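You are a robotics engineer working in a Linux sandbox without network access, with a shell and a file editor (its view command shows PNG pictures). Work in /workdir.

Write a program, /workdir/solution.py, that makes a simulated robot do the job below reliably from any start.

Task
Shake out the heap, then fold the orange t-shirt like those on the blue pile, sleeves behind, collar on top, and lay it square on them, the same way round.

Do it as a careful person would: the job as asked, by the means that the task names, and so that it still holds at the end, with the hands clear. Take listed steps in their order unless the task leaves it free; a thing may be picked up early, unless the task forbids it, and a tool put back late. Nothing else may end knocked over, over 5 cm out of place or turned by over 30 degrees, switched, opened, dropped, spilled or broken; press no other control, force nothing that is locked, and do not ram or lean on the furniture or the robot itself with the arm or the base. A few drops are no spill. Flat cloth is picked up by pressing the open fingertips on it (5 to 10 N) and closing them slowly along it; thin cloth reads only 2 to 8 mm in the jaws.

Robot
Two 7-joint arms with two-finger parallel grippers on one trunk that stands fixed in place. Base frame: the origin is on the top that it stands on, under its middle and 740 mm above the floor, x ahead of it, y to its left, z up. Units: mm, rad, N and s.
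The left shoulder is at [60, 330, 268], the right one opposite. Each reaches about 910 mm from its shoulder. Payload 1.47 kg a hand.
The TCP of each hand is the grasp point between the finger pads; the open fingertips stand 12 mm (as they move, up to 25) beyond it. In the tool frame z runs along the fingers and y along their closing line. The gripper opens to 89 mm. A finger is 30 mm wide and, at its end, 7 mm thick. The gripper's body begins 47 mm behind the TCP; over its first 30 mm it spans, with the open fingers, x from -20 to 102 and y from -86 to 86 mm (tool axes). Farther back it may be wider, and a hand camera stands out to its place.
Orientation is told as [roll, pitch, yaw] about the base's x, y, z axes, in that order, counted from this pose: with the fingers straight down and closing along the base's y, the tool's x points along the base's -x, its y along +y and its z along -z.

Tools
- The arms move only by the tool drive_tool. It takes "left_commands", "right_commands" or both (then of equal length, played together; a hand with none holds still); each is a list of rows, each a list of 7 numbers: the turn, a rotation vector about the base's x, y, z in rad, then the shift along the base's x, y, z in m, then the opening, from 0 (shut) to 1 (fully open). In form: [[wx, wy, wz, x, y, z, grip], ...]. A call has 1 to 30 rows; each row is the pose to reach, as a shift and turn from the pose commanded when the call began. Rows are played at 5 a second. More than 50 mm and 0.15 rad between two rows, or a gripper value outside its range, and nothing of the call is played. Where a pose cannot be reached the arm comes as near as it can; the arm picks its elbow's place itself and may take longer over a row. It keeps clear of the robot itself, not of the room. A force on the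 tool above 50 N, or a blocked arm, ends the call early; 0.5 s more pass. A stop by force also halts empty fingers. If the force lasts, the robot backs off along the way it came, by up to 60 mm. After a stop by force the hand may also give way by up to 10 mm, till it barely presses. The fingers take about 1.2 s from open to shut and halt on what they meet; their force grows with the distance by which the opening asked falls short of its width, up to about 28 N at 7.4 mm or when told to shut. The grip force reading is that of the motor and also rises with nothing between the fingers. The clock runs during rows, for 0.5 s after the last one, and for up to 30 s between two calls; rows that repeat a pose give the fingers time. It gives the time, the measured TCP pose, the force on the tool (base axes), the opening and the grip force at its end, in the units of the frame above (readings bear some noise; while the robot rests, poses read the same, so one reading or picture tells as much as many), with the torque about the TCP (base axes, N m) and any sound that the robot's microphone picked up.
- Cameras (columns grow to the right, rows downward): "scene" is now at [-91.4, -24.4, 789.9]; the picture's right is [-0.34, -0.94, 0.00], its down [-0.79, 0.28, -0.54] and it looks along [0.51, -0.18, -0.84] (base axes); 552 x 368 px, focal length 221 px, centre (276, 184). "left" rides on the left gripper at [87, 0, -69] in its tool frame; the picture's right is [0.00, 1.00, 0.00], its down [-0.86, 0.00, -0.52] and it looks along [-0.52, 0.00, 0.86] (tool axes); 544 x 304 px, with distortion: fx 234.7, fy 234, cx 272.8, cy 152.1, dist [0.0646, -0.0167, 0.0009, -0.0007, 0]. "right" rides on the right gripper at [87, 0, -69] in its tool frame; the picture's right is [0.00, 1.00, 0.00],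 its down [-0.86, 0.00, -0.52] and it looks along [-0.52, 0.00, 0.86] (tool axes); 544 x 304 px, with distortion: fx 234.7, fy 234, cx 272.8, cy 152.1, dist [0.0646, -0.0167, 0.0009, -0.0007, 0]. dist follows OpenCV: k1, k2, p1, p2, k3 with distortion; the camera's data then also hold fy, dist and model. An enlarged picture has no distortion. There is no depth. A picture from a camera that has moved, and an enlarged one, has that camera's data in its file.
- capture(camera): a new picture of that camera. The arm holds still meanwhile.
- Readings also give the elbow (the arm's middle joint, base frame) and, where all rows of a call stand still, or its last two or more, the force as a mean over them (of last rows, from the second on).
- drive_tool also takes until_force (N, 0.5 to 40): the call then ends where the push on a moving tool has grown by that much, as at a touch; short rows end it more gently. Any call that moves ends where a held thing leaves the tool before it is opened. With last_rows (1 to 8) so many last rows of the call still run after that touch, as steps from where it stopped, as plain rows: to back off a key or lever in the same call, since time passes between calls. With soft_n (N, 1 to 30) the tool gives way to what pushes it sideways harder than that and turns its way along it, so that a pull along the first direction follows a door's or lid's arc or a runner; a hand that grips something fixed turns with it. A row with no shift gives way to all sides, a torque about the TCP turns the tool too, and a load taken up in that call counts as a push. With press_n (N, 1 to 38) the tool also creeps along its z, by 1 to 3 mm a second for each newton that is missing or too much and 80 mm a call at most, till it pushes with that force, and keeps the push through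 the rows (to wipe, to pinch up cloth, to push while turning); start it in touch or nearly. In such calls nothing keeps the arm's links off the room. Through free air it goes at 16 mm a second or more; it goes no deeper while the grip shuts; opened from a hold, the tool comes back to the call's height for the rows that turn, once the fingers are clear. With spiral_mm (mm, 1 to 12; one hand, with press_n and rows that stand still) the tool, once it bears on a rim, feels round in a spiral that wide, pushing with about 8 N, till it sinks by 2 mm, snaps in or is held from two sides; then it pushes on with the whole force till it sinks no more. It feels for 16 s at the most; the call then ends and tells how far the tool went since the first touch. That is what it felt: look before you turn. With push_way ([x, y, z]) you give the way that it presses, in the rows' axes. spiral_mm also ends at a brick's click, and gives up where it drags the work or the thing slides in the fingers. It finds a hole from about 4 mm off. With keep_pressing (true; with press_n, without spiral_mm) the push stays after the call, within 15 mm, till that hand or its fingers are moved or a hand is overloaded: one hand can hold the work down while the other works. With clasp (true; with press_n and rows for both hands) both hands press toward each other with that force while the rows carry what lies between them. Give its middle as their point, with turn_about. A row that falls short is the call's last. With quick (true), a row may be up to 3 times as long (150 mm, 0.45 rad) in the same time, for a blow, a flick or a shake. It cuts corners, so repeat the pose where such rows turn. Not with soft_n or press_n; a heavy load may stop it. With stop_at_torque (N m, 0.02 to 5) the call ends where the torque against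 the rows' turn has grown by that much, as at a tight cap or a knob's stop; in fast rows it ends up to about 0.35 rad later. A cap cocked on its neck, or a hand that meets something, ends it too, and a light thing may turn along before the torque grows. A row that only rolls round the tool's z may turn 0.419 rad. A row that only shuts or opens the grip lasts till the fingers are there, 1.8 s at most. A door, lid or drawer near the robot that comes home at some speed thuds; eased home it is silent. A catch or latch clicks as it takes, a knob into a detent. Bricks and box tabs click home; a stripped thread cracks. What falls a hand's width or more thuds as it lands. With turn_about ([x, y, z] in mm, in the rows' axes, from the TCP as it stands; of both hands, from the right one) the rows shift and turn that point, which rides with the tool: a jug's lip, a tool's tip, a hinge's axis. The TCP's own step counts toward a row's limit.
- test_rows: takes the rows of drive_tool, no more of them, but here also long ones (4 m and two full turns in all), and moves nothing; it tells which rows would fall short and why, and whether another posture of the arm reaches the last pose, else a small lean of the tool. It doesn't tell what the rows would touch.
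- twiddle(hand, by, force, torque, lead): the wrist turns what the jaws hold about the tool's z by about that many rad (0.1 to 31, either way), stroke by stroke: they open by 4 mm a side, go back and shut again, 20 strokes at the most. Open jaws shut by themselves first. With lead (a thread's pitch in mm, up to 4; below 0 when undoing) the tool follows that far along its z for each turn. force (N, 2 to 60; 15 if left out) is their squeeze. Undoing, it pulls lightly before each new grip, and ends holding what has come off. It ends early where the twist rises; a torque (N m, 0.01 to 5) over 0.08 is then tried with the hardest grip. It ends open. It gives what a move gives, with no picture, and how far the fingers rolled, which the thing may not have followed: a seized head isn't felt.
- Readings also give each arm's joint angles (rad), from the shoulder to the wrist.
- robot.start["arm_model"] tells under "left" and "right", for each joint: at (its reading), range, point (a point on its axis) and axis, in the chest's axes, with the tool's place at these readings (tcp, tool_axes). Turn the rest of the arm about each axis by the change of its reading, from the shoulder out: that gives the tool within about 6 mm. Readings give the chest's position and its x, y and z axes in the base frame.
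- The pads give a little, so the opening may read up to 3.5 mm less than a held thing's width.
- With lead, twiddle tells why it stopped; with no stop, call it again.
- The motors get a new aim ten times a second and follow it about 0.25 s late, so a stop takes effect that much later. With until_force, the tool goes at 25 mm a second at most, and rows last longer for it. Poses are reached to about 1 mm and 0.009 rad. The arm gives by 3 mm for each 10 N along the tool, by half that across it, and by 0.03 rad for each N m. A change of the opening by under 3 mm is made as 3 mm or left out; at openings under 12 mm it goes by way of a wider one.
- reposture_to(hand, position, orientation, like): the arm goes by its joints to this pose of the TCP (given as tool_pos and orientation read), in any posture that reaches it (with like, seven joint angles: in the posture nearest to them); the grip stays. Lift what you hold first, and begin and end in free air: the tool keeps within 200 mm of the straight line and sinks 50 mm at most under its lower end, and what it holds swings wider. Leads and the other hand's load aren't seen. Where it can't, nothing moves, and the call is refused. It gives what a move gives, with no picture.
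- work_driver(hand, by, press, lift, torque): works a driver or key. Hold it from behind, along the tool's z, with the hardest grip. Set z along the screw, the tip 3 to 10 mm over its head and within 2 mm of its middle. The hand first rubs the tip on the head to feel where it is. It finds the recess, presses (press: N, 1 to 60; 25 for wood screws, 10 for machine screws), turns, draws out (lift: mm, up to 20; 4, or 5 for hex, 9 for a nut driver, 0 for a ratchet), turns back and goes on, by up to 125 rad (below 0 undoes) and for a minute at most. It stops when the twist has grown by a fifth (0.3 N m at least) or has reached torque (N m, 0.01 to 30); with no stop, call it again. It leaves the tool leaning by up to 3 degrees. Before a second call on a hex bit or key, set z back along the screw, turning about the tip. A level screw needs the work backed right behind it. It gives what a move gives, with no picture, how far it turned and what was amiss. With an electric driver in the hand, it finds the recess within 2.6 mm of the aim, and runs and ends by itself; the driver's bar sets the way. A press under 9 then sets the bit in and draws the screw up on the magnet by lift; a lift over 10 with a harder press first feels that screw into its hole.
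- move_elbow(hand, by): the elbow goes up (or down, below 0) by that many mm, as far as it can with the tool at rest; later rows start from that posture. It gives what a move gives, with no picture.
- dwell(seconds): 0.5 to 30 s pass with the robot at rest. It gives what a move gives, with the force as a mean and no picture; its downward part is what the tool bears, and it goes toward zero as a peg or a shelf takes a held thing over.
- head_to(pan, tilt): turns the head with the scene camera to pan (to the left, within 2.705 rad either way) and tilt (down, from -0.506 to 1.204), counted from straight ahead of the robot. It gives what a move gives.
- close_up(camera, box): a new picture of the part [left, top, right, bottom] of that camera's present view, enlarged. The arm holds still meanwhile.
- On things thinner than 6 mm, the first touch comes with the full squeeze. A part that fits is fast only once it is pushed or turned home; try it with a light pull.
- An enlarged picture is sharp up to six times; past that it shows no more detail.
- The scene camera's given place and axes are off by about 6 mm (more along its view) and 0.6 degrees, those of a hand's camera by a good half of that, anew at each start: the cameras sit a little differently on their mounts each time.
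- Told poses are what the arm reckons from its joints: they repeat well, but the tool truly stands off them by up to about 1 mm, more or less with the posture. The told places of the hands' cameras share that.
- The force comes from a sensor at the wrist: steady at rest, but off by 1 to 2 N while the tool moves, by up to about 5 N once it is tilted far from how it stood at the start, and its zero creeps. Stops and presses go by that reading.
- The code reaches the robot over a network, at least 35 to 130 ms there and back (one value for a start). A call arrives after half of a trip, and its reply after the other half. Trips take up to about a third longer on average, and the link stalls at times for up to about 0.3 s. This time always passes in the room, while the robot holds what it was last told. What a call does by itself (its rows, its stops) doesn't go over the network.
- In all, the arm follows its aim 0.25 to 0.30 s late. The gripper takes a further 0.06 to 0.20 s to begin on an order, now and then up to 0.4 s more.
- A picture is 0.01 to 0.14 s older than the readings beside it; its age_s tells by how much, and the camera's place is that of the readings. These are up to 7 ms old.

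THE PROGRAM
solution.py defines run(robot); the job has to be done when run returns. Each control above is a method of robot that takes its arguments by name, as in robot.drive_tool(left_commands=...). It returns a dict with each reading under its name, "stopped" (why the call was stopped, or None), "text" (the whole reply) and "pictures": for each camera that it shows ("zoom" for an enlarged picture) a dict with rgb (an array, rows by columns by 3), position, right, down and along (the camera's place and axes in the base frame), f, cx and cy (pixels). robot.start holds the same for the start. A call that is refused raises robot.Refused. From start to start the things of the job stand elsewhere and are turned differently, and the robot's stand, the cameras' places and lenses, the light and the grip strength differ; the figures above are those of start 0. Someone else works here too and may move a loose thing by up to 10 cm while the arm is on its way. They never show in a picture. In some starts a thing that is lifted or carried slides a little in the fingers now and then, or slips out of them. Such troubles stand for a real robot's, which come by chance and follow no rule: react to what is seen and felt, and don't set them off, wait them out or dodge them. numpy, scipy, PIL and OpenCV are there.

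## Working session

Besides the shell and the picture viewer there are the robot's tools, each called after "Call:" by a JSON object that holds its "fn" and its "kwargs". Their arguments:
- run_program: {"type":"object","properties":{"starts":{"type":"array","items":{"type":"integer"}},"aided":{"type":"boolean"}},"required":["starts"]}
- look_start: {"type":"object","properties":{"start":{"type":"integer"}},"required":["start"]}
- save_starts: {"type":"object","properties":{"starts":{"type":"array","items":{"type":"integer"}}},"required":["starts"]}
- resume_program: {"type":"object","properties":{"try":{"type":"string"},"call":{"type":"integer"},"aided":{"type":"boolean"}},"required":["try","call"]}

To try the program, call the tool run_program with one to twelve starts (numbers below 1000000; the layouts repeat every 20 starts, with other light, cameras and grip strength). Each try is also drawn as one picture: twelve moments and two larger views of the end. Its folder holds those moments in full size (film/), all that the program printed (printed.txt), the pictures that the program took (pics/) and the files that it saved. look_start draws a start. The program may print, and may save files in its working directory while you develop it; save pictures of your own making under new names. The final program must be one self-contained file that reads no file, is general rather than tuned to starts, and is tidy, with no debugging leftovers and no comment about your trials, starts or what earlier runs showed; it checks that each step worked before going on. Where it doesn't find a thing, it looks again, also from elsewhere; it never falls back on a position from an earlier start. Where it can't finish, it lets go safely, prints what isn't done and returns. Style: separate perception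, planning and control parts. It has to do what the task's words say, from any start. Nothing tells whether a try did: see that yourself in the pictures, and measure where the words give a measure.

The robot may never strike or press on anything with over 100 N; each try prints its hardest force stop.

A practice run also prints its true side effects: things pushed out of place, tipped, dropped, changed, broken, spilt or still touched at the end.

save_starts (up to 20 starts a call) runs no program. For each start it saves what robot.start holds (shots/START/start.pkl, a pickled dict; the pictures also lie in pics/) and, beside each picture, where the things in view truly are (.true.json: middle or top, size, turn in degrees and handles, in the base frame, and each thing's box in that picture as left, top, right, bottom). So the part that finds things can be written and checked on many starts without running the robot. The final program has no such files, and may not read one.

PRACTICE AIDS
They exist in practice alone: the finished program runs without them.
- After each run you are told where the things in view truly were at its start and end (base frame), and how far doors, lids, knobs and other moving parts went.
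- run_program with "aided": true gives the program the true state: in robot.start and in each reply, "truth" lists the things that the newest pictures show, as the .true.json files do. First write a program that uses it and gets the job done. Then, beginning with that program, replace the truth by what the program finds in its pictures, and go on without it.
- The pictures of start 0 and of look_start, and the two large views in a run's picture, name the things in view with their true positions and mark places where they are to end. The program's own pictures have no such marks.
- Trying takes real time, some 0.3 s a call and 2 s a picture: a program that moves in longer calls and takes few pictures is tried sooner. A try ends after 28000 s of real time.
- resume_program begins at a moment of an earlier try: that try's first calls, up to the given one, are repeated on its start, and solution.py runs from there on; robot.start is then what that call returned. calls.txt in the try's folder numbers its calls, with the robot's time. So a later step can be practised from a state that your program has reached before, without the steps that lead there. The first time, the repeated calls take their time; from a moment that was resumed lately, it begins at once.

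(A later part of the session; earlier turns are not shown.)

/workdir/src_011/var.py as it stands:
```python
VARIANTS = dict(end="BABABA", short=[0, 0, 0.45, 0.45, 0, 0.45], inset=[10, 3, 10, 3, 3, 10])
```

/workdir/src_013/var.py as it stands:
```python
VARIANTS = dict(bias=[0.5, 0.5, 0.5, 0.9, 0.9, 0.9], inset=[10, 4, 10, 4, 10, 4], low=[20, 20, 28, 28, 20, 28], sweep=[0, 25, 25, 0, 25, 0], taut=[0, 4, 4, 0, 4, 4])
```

```bash
cd /workdir && wc -l src/*.py solution.py && ls runs | tail -20 && cat src/var.py && cat src/job.py
```

```text
   223 src/arms.py
    23 src/dbg.py
    59 src/dbg2.py
    42 src/head.py
   185 src/job.py
   224 src/plan.py
   395 src/see.py
   245 src/skills.py
     1 src/var.py
    25 src/x_clear.py
    24 src/x_common.py
    18 src/x_reach.py
    25 src/x_survey.py
  1405 solution.py
  2894 total
011_start85
012_start0
013_start0
013_start108
013_start32
013_start53
013_start78
013_start87
014_start1
014_start108
014_start32
014_start53
014_start65
014_start87
015_start13
015_start33
015_start53
016_start13
016_start32
016_start48
VARIANTS = dict(bias=[0.4], inset=[10], low=[20, 20, 26, 26, 14, 14], sweep=[25], taut=[4], brush=[0, 8, 0, 8, 0, 8], short=[0.3], end=[127], shoulder=[152], redo=[0], steps=[12])

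class Job:
    """The steps of the task. Each begins with a fresh look, and names the step that is to follow it."""

    HEAD_POSES = ((0.0, 0.9), (0.15, 1.0), (-0.15, 0.8))

    def __init__(self, robot):
        self.arms = Arms(robot)
        self.eyes = Eyes(self.arms)
        self.hands = Hands(self.arms, self.eyes)
        self.pile = self.last_hold = None
        self.failures = self.heap_holds = 0
        self.step = self.survey

    @property
    def far_edge(self):
        return self.eyes.edges[0]

    def lane(self, outline=SHIRT, margin=38.0):
        return free_lane(self.pile, outline, self.far_edge - 430, margin)

    def start_over(self, reason):
        self.step = self.spread
        self.last_hold = "fold"
        raise Trouble(reason)

    def look(self):
        """The shirt as it lies now. The pile is measured anew if someone has moved it."""
        self.arms.park()
        if self.eyes.pile_moved():
            with suppress(Trouble):
                self.pile = self.eyes.pile()
        return self.eyes.cloth()

    def survey(self):
        self.eyes.survey(*self.HEAD_POSES[self.failures % len(self.HEAD_POSES)])
        self.pile = self.eyes.pile()
        self.step = self.spread

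    def heap_hold(self, cloth):
        """A closer view of a shirt that shows no shape, and two places where it can be pinched."""
        if self.pile.covers(cloth.points, 50).mean() > 0.6:
            cloth = self.eyes.heap(self.pile.frame.origin, self.pile.top + 23)
            room = self.pile.covers(GRID, -10)
        else:
            with suppress(Trouble):
                close = self.eyes.heap(cloth.middle - (20, 0), 8)
                cloth = close if close.whole else cloth
            room = ~self.pile.covers(GRID, 42) & (GRID[..., 0] > 150) & (GRID[..., 0] < self.far_edge + 10)
        return cloth, tip_grips(cloth, room, self.heap_holds + self.failures)

    def spread(self):
        """Lifts the shirt by two places, shakes it and lays it out, until it lies flat and face down."""
        cloth = self.look()
        flat, folded = fit_shirt(cloth, self.far_edge, {None: None, "side": -PI / 2}.get(self.last_hold, 0.0))
        show(self, cloth, "spread", [flat, folded])  #DBG
        if self.last_hold and self.failures < 2 and lies_ready(cloth, flat, self.lane(), self.far_edge):
            return self.fold_left(cloth, flat.frame)
        hold, grips = next_hold(cloth, folded, "hem" if self.failures == 2 else self.last_hold)
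        if folded.score < 0.84 or self.failures > 3 or self.pile.covers([g.place for g in grips], 40).any():
            hold, (cloth, grips) = "tips", self.heap_hold(cloth)
        show(self, cloth, hold, [], grips)  #DBG
        self.hands.pinch(cloth, grips, Frame((350, -50), 0), heap=hold == "tips")
        self.last_hold, self.heap_holds = hold, (self.heap_holds + 1) * (hold == "tips")
        self.shake_out(hold)

    def shake_out(self, hold):
        hands, lane = self.hands, self.lane()
        middle, _, span = hands.line()
        hands.carry([middle + (0, 0, 95), (380, max(lane, -100), 480)], PI / 2, span if hold == "tips" else span - 15)
        if hold == "tips":
            hands.shake((0, 0, 120))
        hands.stretch(540 if hold == "tips" else span + 20)
        hands.shake((100, 0, 0) if hold == "hem" else (0, 0, 90))
        path = lay_path(hold, lane, self.far_edge)
        hands.carry(path[:1], hold=3)
        hands.carry(path[1:])
        hands.release(unit(np.subtract(path[-1], path[-2])[:2]), 44)

    def fold_side(self, cloth, grips, way, radii):
        show(self, cloth, "side", [], grips, radii)  #DBG
        self.hands.pinch(cloth, grips)
        self.hands.turn_over(way, radii, P["short"])

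    def fold_left(self, cloth, frame):
        """Folds the left side in, or first draws the shirt away if its sleeve lies too near the pile."""
        grips, way, radii = side_fold(cloth, frame, 1, self.pile.width / 2)
        by = clearance_slide(self.pile, grips[0])
        if by:
            self.hands.slide([Grip(frame.place((a, -110)), frame.along, 30) for a in (330, 90)], (0, -by - 12))
        else:
            self.fold_side(cloth, grips, way, radii)
            self.step = self.fold_right

    def fold_right(self):
        """Folds the right side in, or first draws the shirt into the room that the left fold has freed."""
        cloth = self.look()
        _, shape = fit_shirt(cloth, self.far_edge, 0.0)
        show(self, cloth, "left folded", [shape])  #DBG
        if shape.score < 0.86 or abs(wrap(shape.frame.angle)) > 0.35:
            self.start_over("the left side is not folded straight")
        frame = shape.frame
        lane = self.lane(clipped(SHIRT, np.array([0.0, 1.0]), self.pile.width / 2), 18)
        if frame.origin[1] < lane - 30:
            grips = [Grip(frame.place((a, 68)), frame.along, 30) for a in (330, 60)]
            self.hands.slide(grips, (0, lane - frame.origin[1]))
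        else:
            self.fold_side(cloth, *side_fold(cloth, frame, -1, self.pile.width / 2))
            self.step = self.drape

    def drape(self):
        """Lifts the shirt by its shoulders and lays it on the pile, hem first and back over itself."""
        cloth = self.look()
        box = Box(cloth.outline, 0.0)
        show(self, cloth, "strip", [], [], [box.length, box.width, box.fill * 100])  #DBG
        detail(self, cloth)  #DBG
        if abs(box.width - self.pile.width - 4) > 24 or box.length < 400 or box.fill < 0.89:
            self.start_over("the sides are not folded straight")
        self.pile = self.eyes.pile()
        grips, hanging = collar_grips(cloth, box, self.far_edge)
        show(self, cloth, "drape", [], grips, [hanging])  #DBG
        hands, frame = self.hands, self.pile.frame
        hands.pinch(cloth, grips, Frame(frame.place((-self.pile.length / 3, 0)), frame.angle), abreast=True)
        middle, _, span = hands.line()
        plan = Drape(self.pile, span + P["taut"], hanging)
        high = np.mean(plan.above()[0], axis=0)
        lifted = middle[:2] - box.frame.along * hanging * 0.55
        hands.carry([(*lifted, TIP + hanging * 0.7), (*lifted, high[2])], step=35)
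        hang(self, "strip")  #DBG
        hands.carry([high], frame.angle + PI / 2, plan.span, step=30)
        for last_try in (False, False, False, True):
            hands.lead(plan.above(), hold=6)
            way_down = plan.hem_down()
            hands.lead(way_down, step=25)
            if self.eyes.pile_moved():
                raise Trouble("the pile was moved")
            if plan.correct(self.eyes.hem_on(self.pile)) or last_try:
                break
            log("  AIM", round(plan.start), round(plan.tilt))  #DBG
            hands.lead(way_down[:1], step=30)
        hands.lead(plan.over(), step=25)
        hang(self, "down", self.pile)  #DBG
        hands.release(-frame.along, sweep=P["brush"])
        self.step = self.check

    def check(self):
        self.arms.park()
        hang(self, "end", self.pile, 60)  #DBG
        faults = self.eyes.faults(self.pile)
        profile(self)  #DBG
        self.arms.park()
        if faults and P["redo"]:
            self.start_over("the shirt is on the pile, but " + " and ".join(faults))
        print(faults)  #DBG
        self.step = None

    def recover(self):
        """Frees the hands after a step that went wrong; one that keeps going wrong is given up."""
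        self.failures += 1
        if self.failures > 2 and self.step not in (self.survey, self.spread):
            self.step, self.last_hold = self.spread, "fold"
        try:
            self.hands.let_go(self.lane() if self.pile else 0.0)
        except Trouble as trouble:
            log("  TROUBLE 2", trouble)  #DBG
            self.hands.drop()


def run(robot):
    job = Job(robot)
    reason = "the shirt would not lie flat"
    for _ in range(P["steps"]):
        try:
            job.step()
            job.failures = 0
        except Trouble as trouble:
            reason = str(trouble)
            log("  TROUBLE", trouble)  #DBG
            print(str(trouble)[:60])  #DBG
            job.recover()
        if job.step is None:
            return
        if job.failures > 7:
            break
    print("Not done: the shirt is not folded on the pile (%s)." % reason)
```

```bash
cd /workdir && cat src/head.py src/plan.py
```

```text
from contextlib import suppress

import cv2
import numpy as np
from scipy.optimize import least_squares
from scipy.spatial.transform import Rotation

PI = np.pi
HANDS = ("left", "right")
SIDE = {"left": 1, "right": -1}
SHOULDER = {"left": np.array([60.0, 330.0, 268.0]), "right": np.array([60.0, -330.0, 268.0])}


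class Trouble(Exception):
    """A step did not work out."""


def unit(v):
    v = np.asarray(v, float)
    return v / max(1e-9, np.linalg.norm(v))


def perp(v):
    """The vector turned a quarter to the left."""
    return np.array([-v[1], v[0]], float)


def angle_of(v):
    return float(np.arctan2(v[1], v[0]))


def heading(a):
    return np.array([np.cos(a), np.sin(a)])


def wrap(a):
    return (a + PI) % (2 * PI) - PI


def dist(a, b):
    return float(np.linalg.norm(np.asarray(a, float) - b))

# ---------------------------------------------------------------------------------------------
# Planning: where to pinch, and where to take what is pinched.
# ---------------------------------------------------------------------------------------------

class Grip:
    """A pinch at a place, with the jaws closing along a way from an opening."""

    def __init__(self, place, closing, opening):
        self.place, self.closing, self.opening = np.asarray(place, float), closing, opening

    def drag(self):
        """How far from the place the cloth lies that the closing fingers bring there."""
        return self.opening / 2 + 2


def reaches(grips):
    return np.array([dist(grip.place, SHOULDER[hand][:2]) for grip, hand in zip(grips, HANDS)])


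def arm_gap(grips):
    """How near the arms come, seen from above, when the left hand takes the first grip and the right the second."""
    left, right = (np.linspace(SHOULDER[hand][:2], grip.place, 60) for grip, hand in zip(grips, HANDS))
    return np.linalg.norm(left[:, None] - right, axis=2).min()


def within_reach(grips):
    uncrossed = unit(grips[0].place - grips[1].place)[1] > -0.25
    return uncrossed and arm_gap(grips) > 100 and reaches(grips).max() < 770


def left_first(grips):
    return max(grips, grips[::-1], key=arm_gap)


def tip_grips(cloth, room, attempt):
    """The two ends of a heap that lie farthest apart in some room; later attempts take a third corner in."""
    patches = outlines(cloth.mask & room)
    if not patches:
        raise Trouble("the shirt lies out of reach")
    rim = np.vstack(patches)
    gaps = np.linalg.norm(rim[:, None] - rim, axis=2)
    tips = [rim[i] for i in np.unravel_index(np.argmax(gaps), gaps.shape)]
    third = rim[np.argmax(np.abs((rim - tips[0]) @ perp(tips[1] - tips[0])))]
    choices = []
    for pair in (tips, [third, tips[0]], [third, tips[1]]):
        ways = [unit(p - GRID[cloth.mask & room & (np.linalg.norm(GRID - p, axis=2) < 45)].mean(0)) for p in pair]
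        inset = np.clip((dist(*pair) - 150) / 2, 0, 20)
        grips = left_first([Grip(p - inset * way, perp(way), 55) for p, way in zip(pair, ways)])
        if within_reach(grips) and dist(*pair) > (210 if choices else 140):
            choices.append(grips)
    if not choices:
        raise Trouble("there is no room for two hands on the shirt")
    return choices[attempt % len(choices)]


def hem_corner(cloth, frame, sign):
    return cloth.extreme(frame.place((0, sign * HALF_BODY)), sign * frame.left - frame.along, 80)


def hem_grips(cloth, frame):
    corners = [hem_corner(cloth, frame, sign) for sign in (1, -1)]
    left = unit(corners[0] - corners[1])
    along = -perp(left)
    return [Grip(c - 18 * sign * left + 12 * along, along, 42) for c, sign in zip(corners, (1, -1))]


def shoulder_grip(cloth, frame, sign):
    along, across = frame.local(cloth.outline).T
    widest = np.max(sign * across[along > along.max() - 190])
    return Grip(cloth.end(frame, sign * min(P["shoulder"], widest - 22)) - 10 * frame.along, frame.along, 44)


def side_grips(cloth, frame):
    """Hem and shoulder of the side that the arms reach with more ease."""
    pairs = []
    for sign in (1, -1):
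        top = cloth.end(frame, sign * 160) - 18 * frame.along - 8 * sign * frame.left
        hem = hem_corner(cloth, frame, sign) + 18 * frame.along - 12 * sign * frame.left
        pairs.append([Grip(hem, frame.left, 42), Grip(top, frame.left, 44)])
    return min(pairs, key=lambda pair: np.abs(reaches(pair) - 470).max())


def next_hold(cloth, shape, last):
    """The name and the grips of the hold that brings the shirt nearer to lying flat, face down.

    A shirt that lies face up is first laid crosswise, and then taken up from its other side.
    """
    holds = [("shoulders", [shoulder_grip(cloth, shape.frame, sign) for sign in (1, -1)])]
    if last != "hem" and not shape.is_folded([(42, 140), (42, -140)]).any():
        holds.insert(0, ("hem", hem_grips(cloth, shape.frame)))
    if last == "tips" or shape.is_folded([(330, 0)]).any():
        choices = [(name, left_first(grips)) for name, grips in holds]
    else:
        choices = [(name, grips[::-1] if cloth.shows_print() else grips) for name, grips in holds]
    choices += [("side", side_grips(cloth, shape.frame)), (holds[0][0], left_first(holds[0][1]))]
    return next((c for c in choices if within_reach(c[1])), choices[-1])


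def free_lane(pile, outline, hem_x, margin):
    """The y nearest to the robot's middle at which an outline lies clear of the pile."""
    taken = painted(pile.corners(margin))
    lanes = np.arange(-20.0, -221.0, -10.0)
    return next((y for y in lanes if not (painted(outline + (hem_x, y)) & taken).any()), lanes[-1])


def lay_path(hold, lane, far_edge):
    """Where the middle between the hands goes to lay the hanging shirt out: x, y and z."""
    if hold == "tips":
        lane = max(lane, -150)
        return [(210, lane, 430), (240, lane, 370), (far_edge - 80, lane, 105)]
    if hold == "hem":
        return [(far_edge + 25, lane, 470), (far_edge - 75, lane, 390), (205, lane, 65)]
    if hold == "side":
        lane = np.clip(lane, -190, -120)
    end = far_edge - 52
    return [(end - 370, lane, 425), (end - 325, lane, 385), (end - 40, lane, 70), (end, lane, 32)]


def clearance_slide(pile, grip):
    """How far to the right the shirt has to go for the fingers at a grip to clear the pile."""
    return next((by for by in range(0, 100, 10) if not pile.covers(grip.place - (0, by), 42)), 100)


def lies_ready(cloth, flat, lane, far_edge):
    """Whether the shirt lies flat and face down, its collar ahead, where both hands can fold it."""
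    hem_x, y = flat.frame.origin
    shortest = min(cloth.length(flat.frame, across) for across in (-85, 0, 85))
    log("  READY", round(flat.score, 3), round(shortest), round(hem_x), round(y - lane), round(flat.frame.angle, 2))  #DBG
    return (flat.score > 0.91 and shortest > 401 and not cloth.shows_print() and abs(wrap(flat.frame.angle)) < 0.2
            and 120 < hem_x < far_edge - 390 and -90 < y - lane < 60)


def side_fold(cloth, frame, sign, half_width):
    """The grips for folding one side in, the way that it goes, and each hand's distance from the fold."""
    seam = cloth.side(frame, sign, 30, 220)
    out = sign * seam.left
    sleeve = cloth.extreme(frame.place((330, sign * 220)), out + P["bias"] * seam.along, 90)
    grips = [Grip(sleeve - 7 * out - 8 * seam.along, out, 40),
             Grip(hem_corner(cloth, frame, sign) - 3 * out + 18 * seam.along, out, 40)][::sign]
    radii = [HALF_BODY + (g.place - seam.origin) @ out - g.drag() - half_width + 3 for g in grips]
    return grips, -out, radii


def collar_grips(cloth, box, far_edge):
    """Grips on both sides of the collar of a shirt whose sides are folded in, and how far it hangs from them."""
    end = box.length / 2
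    slants = [wrap(cloth.side(box.frame, sign, 30 - end, end - 40).angle - box.frame.angle) for sign in (1, -1)]
    frame = Frame(box.frame.origin, box.frame.angle + np.mean(slants))
    sides = [frame.local(cloth.side(frame, sign, end - 110, end - 30).place((end - 25, 0)))[1] for sign in (1, -1)]
    half = max((sides[0] - sides[1]) / 2 - 13, 78)
    across = np.mean(sides) + np.array([half, -half])
    station = min(frame.local(cloth.end(frame, b))[0] for b in across) - P["inset"]
    station -= max(0.0, max(frame.place((station, b))[0] for b in across) - far_edge - 5)
    hem = frame.local(cloth.end(frame, across.mean(), -1))[0]
    return [Grip(frame.place((station, b)), frame.along, 40) for b in across], station - hem - 14


class Drape:
    """Lays the shirt, which hangs from its shoulders, on the pile: hem first, then back over itself.

    A step is how far along the pile the fingertips are, how high over it, and how steeply the cloth
    rises to them.
    """

    HEM = -66.0                      # where the hem is to lie along the pile

    def __init__(self, pile, span, hanging):
        self.frame, self.top, self.span, self.hanging = pile.frame, pile.top, span, hanging
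        self.start, self.tilt = self.HEM + 35, 0.0
        self.end = SHIRT_LENGTH - hanging - P["end"]

    def places(self, steps):
        """For each step, where the left and the right hand are."""
        pairs = []
        for along, height, slope in steps:
            forward, up = heading(slope) * self.tilt / 2
            pairs.append([(*self.frame.place((along + sign * forward, sign * self.span / 2)),
                           self.top + TIP + height + sign * up) for sign in (1, -1)])
        return pairs

    def above(self):
        return self.places([(self.start - 10, self.hanging + 40, PI / 2)])

    def hem_down(self):
        return self.places([(self.start, self.hanging + 5, PI / 2), (self.start + 100, self.hanging - 105, PI / 2)])

    def over(self):
        return self.places([(105, 205, PI / 2), (55, 170, 2.0), (self.end + 50, 80, 2.6), (self.end, P["low"], PI)])

    def correct(self, hem):
        """Whether the hem lies where it should. If not, the next try is aimed better."""
        along, across = hem - (self.HEM, 0)
        if abs(along) < 13 and abs(across) < 8:
            return True
        self.start -= np.clip(0.7 * along, -25, 25)
        self.tilt = np.clip(self.tilt - across * self.span / self.hanging, -30, 30)
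        return False


def arc(radius, short=0.0):
    """Shifts onward and up that turn a flap over its fold, ending an angle short of flat."""
    turns = np.linspace(0, PI - short, 9)[1:]
    share = turns / turns[-1]
    return list(zip(radius * (1 - np.cos(turns)), radius * np.sin(turns) * (0.75 + 0.25 * share ** 4) + 8 * share))


def yaws_for(grips, goal=None):
    """Each hand's yaw: its wrist has room to take the grips across a frame, and the cameras don't meet."""
    span = grips[0].place - grips[1].place
    options = []
    for hand, grip, sign in zip(HANDS, grips, (1, -1)):
        middle = later = middle_yaw(hand, grip.place)
        if goal is not None:
            later = middle_yaw(hand, goal.place((0, sign * np.linalg.norm(span) / 2)))
            later -= wrap(angle_of(goal.left) - angle_of(span))
        yaws = [middle + wrap(angle_of(s * grip.closing) - PI / 2 - middle) for s in (1, -1)]
        options.append([(yaw, max(abs(yaw - middle), abs(yaw - later) - 0.2),
                         max(0.0, sign * heading(yaw) @ unit(span))) for yaw in yaws])

    def cost(pair):
        room = np.linalg.norm(span) - 95 - 60 * (pair[0][2] + pair[1][2])
        return pair[0][1] ** 2 + pair[1][1] ** 2 + max(0.0, -room)

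    return [option[0] for option in min(((a, b) for a in options[0] for b in options[1]), key=cost)]
```

```bash
cd /workdir && cat src/arms.py src/skills.py
```

```text
# ---------------------------------------------------------------------------------------------
# Control
# ---------------------------------------------------------------------------------------------

FULL_OPEN = 88.8
TIP = 24.0                       # fingertips beyond the TCP when half shut or shut
UPPER_ARM, FOREARM = 297.7, 351.2
YAW_PLAY = 2.85                  # how far the wrist rolls from its middle
PARK = {"left": (380.0, 480.0, 300.0), "right": (380.0, -480.0, 300.0)}


def middle_yaw(hand, p):
    """The tool's yaw at p with the wrist in the middle of its range."""
    return angle_of(np.asarray(p[:2]) - SHOULDER[hand][:2]) + PI


def rotation_of(yaw, lean):
    """Lean is the way that the fingers swing out from straight down, times the angle."""
    return Rotation.from_rotvec([lean[1], -lean[0], 0.0]) * Rotation.from_euler("z", yaw)


def tip_shift(lean):
    """How far the TCP moves when an upright hand leans about its fingertips."""
    return TIP * (rotation_of(0.0, lean).apply([0.0, 0.0, 1.0]) - (0.0, 0.0, 1.0))


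def lean_to_reach(hand, p, lean=(0.0, 0.0)):
    """The lean nearest to the wished one that leaves the arm neither stretched nor folded back."""
    offset = np.asarray(p, float) - SHOULDER[hand]
    extra = np.arange(-0.9, 1.2 if np.hypot(*offset[:2]) > 350 else 0.005, 0.01)
    leans = np.asarray(lean, float) + extra[:, None] * unit(offset[:2])
    tilt = np.linalg.norm(leans, axis=1, keepdims=True) + 1e-9
    fingers = np.hstack([leans / tilt * np.sin(tilt), -np.cos(tilt)])
    flange = offset - 246.0 * fingers
    outward = np.append(unit(offset[:2]), 0.3)
    side = outward - fingers * (fingers @ outward)[:, None]
    wrist = flange - 76.0 * side / np.linalg.norm(side, axis=1, keepdims=True)
    reach = np.linalg.norm(wrist, axis=1)
    bend = np.arccos(np.clip((UPPER_ARM ** 2 + reach ** 2 - FOREARM ** 2) / (2 * UPPER_ARM * reach), -1, 1))
    elbow = UPPER_ARM * np.cos(np.arctan2(wrist[:, 2], wrist[:, :2] @ outward[:2]) + bend)
    strain = np.maximum(0.0, np.maximum(160.0 - reach, reach - 622.0)) + np.maximum(0.0, -105.0 - elbow)
    return leans[np.argmin(strain + np.abs(extra))]


class Arms:
    """Moves both hands along way points and checks that they got there.

    A pose is [x, y, z, yaw, lean x, lean y, opening]. A wish is the same for an upright hand,
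    which then leans about its fingertips. A way point is a dict that changes any of the wish's
    p (position), z, by (a shift), yaw, lean and w (opening), in at least n rows.
    """

    def __init__(self, robot):
        self.robot = robot
        self.reply = robot.start
        self.pose = {hand: np.append(np.zeros(6), self.width(hand)) for hand in HANDS}
        self.wish = {hand: np.zeros(7) for hand in HANDS}
        self.sync()

    def call(self, name, **args):
        t = time.time()  #DBG
        reply = getattr(self.robot, name)(**args)
        log_call(self, name, reply, t)  #DBG
        if "left_tool_pos" in reply:
            self.reply = reply
        return reply

    def sync(self):
        """Takes the measured poses as the commanded ones."""
        for hand in HANDS:
            p = np.array(self.reply[hand + "_tool_pos"], float)
            turn = Rotation.from_euler("xyz", self.reply[hand + "_orientation"])
            fingers = turn.apply([0.0, 0.0, -1.0])
            lean = unit(fingers[:2]) * np.arctan2(np.hypot(*fingers[:2]), -fingers[2])
            yaw = (rotation_of(0.0, lean).inv() * turn).as_rotvec()[2]
            roll = self.reply[hand + "_joint angles"][6] * SIDE[hand]
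            near = middle_yaw(hand, p) + roll
            p[2] -= 0.3 * max(0.0, self.force(hand)[2] - 1.0)
            self.pose[hand] = np.array([*p, near + wrap(yaw - near), *lean, self.pose[hand][6]])
            self.wish[hand] = np.array([*(p - tip_shift(lean)), self.pose[hand][3],
                                        *self.wish[hand][4:6], self.pose[hand][6]])

    def at(self, hand):
        return self.wish[hand][:3].copy()

    def yaw(self, hand):
        return self.wish[hand][3]

    def width(self, hand):
        return self.reply[hand + "_width"]

    def force(self, hand):
        return np.array(self.reply[hand + "_ft_force"], float)

    @staticmethod
    def feasible(hand, wish):
        pose = wish.copy()
        middle = middle_yaw(hand, wish)
        pose[3] = np.clip(wish[3], middle - YAW_PLAY, middle + YAW_PLAY)
        pose[4:6] = lean_to_reach(hand, wish[:3], wish[4:6])
        pose[:3] += tip_shift(pose[4:6])
        return pose

    def move(self, ways, step=48.0, hold=0, **options):
        """Plays the way points of each hand in `ways` together."""
        ways = {h: [w] if isinstance(w, dict) else w for h, w in ways.items()}
        turn = 0.4 if options.get("quick") else 0.14
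        poses = {h: [] for h in ways}
        for index in range(max(len(w) for w in ways.values())):
            goal, rows = {}, 1
            for hand, way in ways.items():
                point = way[index] if index < len(way) else {}
                g = goal[hand] = self.wish[hand].copy()
                g[:len(point.get("p", ()))] = point.get("p", ())
                g[2] = point.get("z", g[2])
                g[:3] += point.get("by", 0.0)
                g[3], g[4:6] = point.get("yaw", g[3]), point.get("lean", g[4:6])
                g[6] = point.get("w", g[6])
                change = g - self.wish[hand]
                rows = max(rows, point.get("n", 1), int(np.ceil(np.linalg.norm(change[:3]) / step)),
                           int(np.ceil(np.linalg.norm(change[3:6]) / turn)))
            for hand in ways:
                for wish in np.linspace(self.wish[hand], goal[hand], rows + 1)[1:]:
                    poses[hand].append(self.feasible(hand, wish))
                self.wish[hand] = goal[hand]
        for hand in ways:
            poses[hand] += [poses[hand][-1]] * hold
        while next(iter(poses.values())):
            if self.play(poses, options):
                break

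    def rows_for(self, poses, scale):
        """Up to 30 rows for each hand; puts poses in between where a step is too long."""
        rows = {h: [] for h in poses}
        last = {h: np.zeros(6) for h in poses}
        back = {h: rotation_of(self.pose[h][3], self.pose[h][4:6]).inv() for h in poses}
        done = 0
        while done < min(30, len(next(iter(poses.values())))):
            new = {}
            for hand in poses:
                pose = poses[hand][done]
                turn = (rotation_of(pose[3], pose[4:6]) * back[hand]).as_rotvec()
                new[hand] = np.append(turn, (pose[:3] - self.pose[hand][:3]) / 1000)
            if done and any(np.linalg.norm(last[h][:3]) > 2.6 for h in poses):
                break
            if any(dist(new[h][:3], last[h][:3]) > 0.149 * scale
                   or dist(new[h][3:], last[h][3:]) > 0.0499 * scale for h in poses):
                for hand in poses:
                    before = poses[hand][done - 1] if done else self.pose[hand]
                    poses[hand].insert(done, (before + poses[hand][done]) / 2)
                continue
            for hand in poses:
                grip = np.clip(poses[hand][done][6] / FULL_OPEN, 0.0, 1.0)
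                rows[hand].append([float(v) for v in (*new[hand], grip)])
            last, done = new, done + 1
        return rows

    def play(self, poses, options):
        """Plays and removes the first poses. True if the call ended at the asked force."""
        rows = self.rows_for(poses, 3 if options.get("quick") else 1)
        reply = self.call("drive_tool", **{h + "_commands": r for h, r in rows.items()}, **options)
        for hand in poses:
            self.pose[hand] = poses[hand][len(rows[hand]) - 1]
            del poses[hand][:len(rows[hand])]
        miss = max(dist(reply[h + "_tool_pos"], self.pose[h][:3]) for h in poses)
        stopped = reply["stopped"]
        if stopped or miss > 10 or "press_n" in options:
            self.sync()
        if stopped and "until_force" in options and "as was asked" in stopped:
            return True
        if stopped:
            raise Trouble(stopped)
        if miss > 25 and "press_n" not in options:
            raise Trouble("a hand fell short by %.0f mm" % miss)
        return False

    def travel(self, goals, then=(), hold=1):
        """Swings empty hands round their shoulders to their goals, and on through further way points."""
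        def inward(hand):
            ends = [angle_of(p[:2] - SHOULDER[hand][:2]) for p in (self.wish[hand], goals[hand]["p"])]
            return (ends[0] - ends[1]) * SIDE[hand]

        ways = {}
        for hand in sorted(goals, key=inward, reverse=True):
            goal = goals[hand]
            wish = np.array([*goal["p"], goal["yaw"], *goal["lean"], self.wish[hand][6]])
            ways[hand] = [goal if self.reposture(hand, wish) else self.halfway(hand, wish), goal, *then]
        self.move(ways, step=110, hold=hold, quick=True)

    def halfway(self, hand, wish):
        """A way point toward a wish that keeps the hand away from its own shoulder."""
        middle = (self.wish[hand] + wish) / 2
        ends = [p[:2] - SHOULDER[hand][:2] for p in (self.wish[hand], wish)]
        if dist(middle[:2], SHOULDER[hand][:2]) < 380:
            middle[:2] = SHOULDER[hand][:2] + 380 * unit(unit(ends[0]) + unit(ends[1]))
        return dict(p=middle[:3], yaw=middle[3], lean=middle[4:6])

    def reposture(self, hand, wish):
        """Takes a hand to a wish by its joints, with the elbow straight up. False if it can't go so."""
        pose = self.feasible(hand, wish)
        middle = middle_yaw(hand, pose)
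        like = [SIDE[hand] * (PI - middle), 0.0, 0.0, 1.9, 0.0, 1.2, SIDE[hand] * (pose[3] - middle)]
        try:
            reply = self.call("reposture_to", hand=hand, position=pose[:3].tolist(), like=like,
                              orientation=rotation_of(pose[3], pose[4:6]).as_euler("xyz").tolist())
        except self.robot.Refused as refusal:
            log("  REFUSED", hand, pose.round(1), str(refusal)[:200])  #DBG
            return False
        self.wish[hand] = wish.copy()
        self.sync()
        if reply["stopped"]:
            raise Trouble(reply["stopped"])
        return True

    def parked(self, hand):
        middle = middle_yaw(hand, PARK[hand])
        return dict(p=PARK[hand], yaw=np.clip(self.yaw(hand), middle - 1.6, middle + 1.6), lean=(0, 0))

    def park(self, hands=HANDS):
        """Takes the empty hands out of the head camera's view."""
        goals = {hand: self.parked(hand) for hand in hands if dist(self.at(hand), PARK[hand]) > 10}
        if goals:
            self.travel(goals, hold=0)

class Eyes:
    """Takes the pictures, and learns the head camera's error from what the hands' cameras see."""

    AREA = [(x, y, 0) for x in (120, 625) for y in (-440, 250)]
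    WIDE = [(x, y, 0) for x in (80, 625) for y in (-440, 560)]

    def __init__(self, arms):
        self.arms = arms
        self.error, self.pixels, self.places = np.zeros(6), [], []
        self.scene = self.bare = self.edges = self.pile_patch = self.seen_by_head = None

    def survey(self, pan, tilt):
        """Aims the head, and finds the table's edges."""
        self.arms.park()
        self.arms.call("head_to", pan=pan, tilt=tilt)
        self.error, self.pixels, self.places = np.zeros(6), [], []
        self.scene = self.picture("scene")
        self.bare = self.enlarged(self.AREA)
        self.edges = table_edges(Map(self.bare, 0))

    def picture(self, camera):
        return self.arms.call("capture", camera=camera)["pictures"][camera]

    def enlarged(self, places):
        pixels = np.clip(project(self.scene, places), 0, self.scene["rgb"].shape[1::-1])
        box = [int(v) for v in (*pixels.min(0), *pixels.max(0))]
        return corrected(self.arms.call("close_up", camera="scene", box=box)["pictures"]["zoom"], self.error)

    def from_above(self, hand, place, height, aside=0.0, turned=False):
        """A picture from a hand's camera that looks down on a place, from over it or from aside."""
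        middle = middle_yaw(hand, place)
        yaw = middle + PI / 2 * (1 if (self.arms.yaw(hand) > middle) != turned else -1)
        side, tilt = -heading(yaw), 0.37 - np.arctan2(aside, height)
        tcp = place + side * (aside - 87 * np.cos(tilt) + 69 * np.sin(tilt))
        z = height - 87 * np.sin(tilt) - 69 * np.cos(tilt)
        p = np.append(tcp, z) - tip_shift(side * tilt)
        self.arms.travel({hand: dict(p=p, yaw=yaw, lean=side * tilt, w=FULL_OPEN)}, hold=2)
        return self.picture(hand)

    def cloth(self):
        """The shirt as the head sees it, with the arms out of the way; failing that, as a hand sees it."""
        self.arms.park()
        for area in (self.AREA, self.WIDE):
            with suppress(Trouble):
                self.seen_by_head = Cloth(Map(self.enlarged(area), 5), self.edges)
                if self.seen_by_head.whole or area is self.WIDE:
                    return self.seen_by_head
        for y in (-300, -50, 200):
            with suppress(Trouble):
                return self.heap(np.array([330.0, y]), 8)
        raise Trouble("the orange shirt is nowhere in view")

    def heap(self, place, z):
        """The shirt from straight above, where its height hides nothing."""
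        hand = "left" if place[1] > 50 else "right"
        return Cloth(Map(self.from_above(hand, place, 430), z, 190), self.edges)

    def blue_by_head(self):
        return Map(corrected(self.picture("scene"), self.error), 30)

    def pile(self):
        self.arms.park()
        outline = blue_outline(self.blue_by_head(), (400, 0))
        place = middle_of(outline)
        views = ((110.0, False), (0.0, False), (0.0, True))
        pile = measure_pile(*[self.from_above("left", place, 400, *view) for view in views], place)
        self.pile_patch = painted(outline)
        log("  pile", pile.frame.origin.round(), round(np.degrees(pile.frame.angle) + 90), round(pile.width), round(pile.length), round(pile.top))  #DBG
        return pile

    def pile_moved(self):
        """Whether the head sees blue cloth beside the place where the pile was."""
        beside = grown(self.pile_patch, 60) & ~grown(self.pile_patch, 12)
        log("  beside", area_of(self.blue_by_head().blue & beside))  #DBG
        return area_of(self.blue_by_head().blue & beside) > 1200

    def hem_on(self, pile):
        """Where the hem of the hanging shirt has come to lie on the pile."""
        picture = self.enlarged([(*corner, pile.top) for corner in pile.corners(90)])
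        view = Map(picture, pile.top + 8)
        hem, width = laid_end(view, pile.frame)
        show_pile(self, view, pile, "hem_on", hem, width)  #DBG
        return hem

    def faults(self, pile):
        """What is wrong with the shirt on the pile, seen from above with the hand turned both ways."""
        views = [Map(self.from_above("left", pile.frame.origin, 420, turned=turned), pile.top + 25, 190)
                 for turned in (False, True)]
        first, second = (Cloth(view, self.edges) for view in views)
        show_pile(self, views[0], pile, "result", 0)  #DBG
        return faults_of(first.outline + (second.middle - first.middle) / 2, first.shows_print(), pile)

    def check(self, cloth, grips, most_wrong):
        """Where the grips truly lie, as seen by the hands that hover over them."""
        places = []
        for hand, grip in zip(HANDS, grips):
            shift, wrong = shift_between(cloth, Map(self.picture(hand), cloth.z, 165), grip.place)
            log("  shift", hand, shift, round(wrong, 3))  #DBG
            if wrong > most_wrong or np.abs(shift).max() > 32:
                raise Trouble("the shirt no longer lies where it was seen")
            places.append(grip.place + shift)
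        if cloth is self.seen_by_head:
            self.pixels += [project(corrected(self.scene, self.error), (*g.place, 5)) for g in grips]
            self.places += [(*place, 5) for place in places]
        return places

    def learn(self):
        if self.places:
            before = corrected(self.bare, -self.error)
            self.error = camera_error(self.scene, np.array(self.pixels), np.array(self.places))
            self.bare = corrected(before, self.error)
            self.edges = table_edges(Map(self.bare, 0))
            log("  edges", self.edges, self.error.round(3))  #DBG


class Hands:
    """What the two hands do with cloth."""

    HOVER = 130.0

    def __init__(self, arms, eyes):
        self.arms, self.eyes = arms, eyes

    def both(self, way, **options):
        self.arms.move({hand: way for hand in HANDS}, **options)

    def holds(self, hand):
        return self.arms.pose[hand][6] < 1 and self.arms.width(hand) > 0.8

    def line(self):
        """The middle between the hands, the angle from the right one to the left one, and their distance."""
        left, right = (self.arms.at(hand) for hand in HANDS)
        return (left + right) / 2, angle_of(left - right), dist(left[:2], right[:2])

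    def hover(self, grips, goal=None, level=0.0, detour=0.0):
        """Brings the open hands over their grips; where these are close, the wrists lean apart."""
        span = grips[0].place - grips[1].place
        apart = 0.1 * unit(span) * (np.linalg.norm(span) < 220)
        goals = {hand: dict(p=(*grip.place, level + self.HOVER + detour), yaw=yaw, lean=-sign * apart, w=grip.opening)
                 for hand, grip, yaw, sign in zip(HANDS, grips, yaws_for(grips, goal), (1, -1))}
        self.arms.travel(goals, [dict(z=level + self.HOVER)], hold=2)

    def pinch(self, cloth, grips, goal=None, heap=False, abreast=False):
        """Presses both open hands on the cloth, draws it back from the table's edge, and closes them along it."""
        level = max(0.0, cloth.z - 8)
        self.hover(grips, goal, level, 60 if heap else 0)
        places = self.eyes.check(cloth, grips, 0.3 if heap else 0.15)
        self.eyes.learn()
        if abreast:
            shift = np.mean([place - grip.place for place, grip in zip(places, grips)], axis=0)
            places = [grip.place + shift for grip in grips]
        self.arms.move({hand: [dict(p=(*place, level + z)) for z in (70, TIP + 16, TIP + 6)]
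                        for hand, place in zip(HANDS, places)}, step=60)
        back = np.clip(max(place[0] for place in places) + 26 - self.eyes.edges[0], 0, 45)
        self.both([dict(n=3), dict(by=(-back, 0, 0)), dict(w=0, n=4)], step=12, press_n=7)
        self.check_hold()

    def check_hold(self):
        if not all(self.holds(hand) for hand in HANDS):
            raise Trouble("a hand holds no cloth")

    def carry(self, middles, angle=None, span=None, **options):
        """Takes the middle between the hands along a path; they turn and part on the way to its last point."""
        start, first_angle, first_span = self.line()
        turn = 0.0 if angle is None else wrap(angle - first_angle)
        span = first_span if span is None else span
        middles = np.array(middles, float)
        if abs(turn) > 0.3:
            last = middles[-2] if len(middles) > 1 else start
            count = int(np.ceil(abs(turn) / 0.3))
            shares = np.append(np.zeros(len(middles) - 1), np.arange(1, count + 1) / count)
            middles = np.vstack([middles[:-1], np.linspace(last, middles[-1], count + 1)[1:]])
        else:
            shares = np.append(np.zeros(len(middles) - 1), 1.0)
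        ways = {hand: [] for hand in HANDS}
        for middle, share in zip(middles, shares):
            half = heading(first_angle + share * turn) * (first_span + share * (span - first_span)) / 2
            for hand, sign in zip(HANDS, (1, -1)):
                ways[hand].append(dict(p=(*(middle[:2] + sign * half), middle[2]),
                                       yaw=self.arms.yaw(hand) + share * turn))
        self.arms.move(ways, **options)
        self.check_hold()

    def lead(self, pairs, **options):
        """Takes the left and the right hand through pairs of places."""
        self.arms.move({hand: [dict(p=p) for p in places] for hand, places in zip(HANDS, zip(*pairs))}, **options)
        self.check_hold()

    def shake(self, by, times=2):
        by = np.array(by, float)
        self.both([dict(by=-by), dict(by=by)] * times, step=149, quick=True)
        self.check_hold()

    def stretch(self, most):
        """Parts the hands until the cloth between them is taut, and eases it again."""
        middle = self.line()[0]
        self.carry([middle], span=most, until_force=3)
        self.carry([middle], span=self.line()[2] - 7)

    def release(self, onward, opening=36.0, hands=HANDS, sweep=0.0):
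        """Opens so that the finger on the cloth's side stays where it is, brushes onward, and rises."""
        onward = np.append(onward, 0.0)
        way = [dict(w=opening, by=onward * opening / 2, n=3), dict(n=1),
               dict(by=sweep * (onward + (0, 0, 0.4)), n=1 + int(sweep / 15)), dict(by=(0, 0, 100))]
        self.arms.move({hand: way for hand in hands})

    def turn_over(self, way, radii, short):
        self.arms.move({hand: [dict(p=self.arms.at(hand) + (*(onward * way), up)) for onward, up in arc(radius, short)]
                        for hand, radius in zip(HANDS, radii)})
        self.check_hold()
        self.release(way, sweep=P["sweep"])

    def slide(self, grips, by):
        """Presses the cloth and draws it along the table."""
        self.hover(grips)
        self.both([dict(z=70), dict(z=TIP + 16), dict(z=TIP + 6)], step=60)
        self.both([dict(n=3), dict(by=(*by, 0))], step=20, press_n=4)
        self.both([dict(by=(0, 0, 100))])

    def drop(self):
        """Opens the hands where they are, and parks them."""
        self.arms.sync()
        with suppress(Trouble):
            self.both([dict(w=45, n=3)])
        with suppress(Trouble):
            self.arms.park()

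    def let_go(self, lane):
        """Lays whatever is still held on the free part of the table, and lifts the hands clear."""
        self.arms.sync()
        holding = [hand for hand in HANDS if self.holds(hand)]
        low = [hand for hand in holding if self.arms.at(hand)[2] < 60]
        free = [hand for hand in HANDS if hand not in holding or len(low) == len(holding)]
        if free:
            self.arms.move({hand: [dict(w=45), dict(z=max(self.arms.at(hand)[2], 170))] for hand in free})
            self.arms.park(free)
        if len(free) == 1:
            self.arms.move({holding[0]: [dict(z=450), dict(p=(270, lane, 450)), dict(p=(490, lane, 70))]})
        elif not free:
            self.carry([(*self.line()[0][:2], 450), (270, lane, 450)], PI / 2)
            self.carry([(490, lane, 70)])
        if len(free) < 2:
            self.release((1, 0), 45, holding)
```

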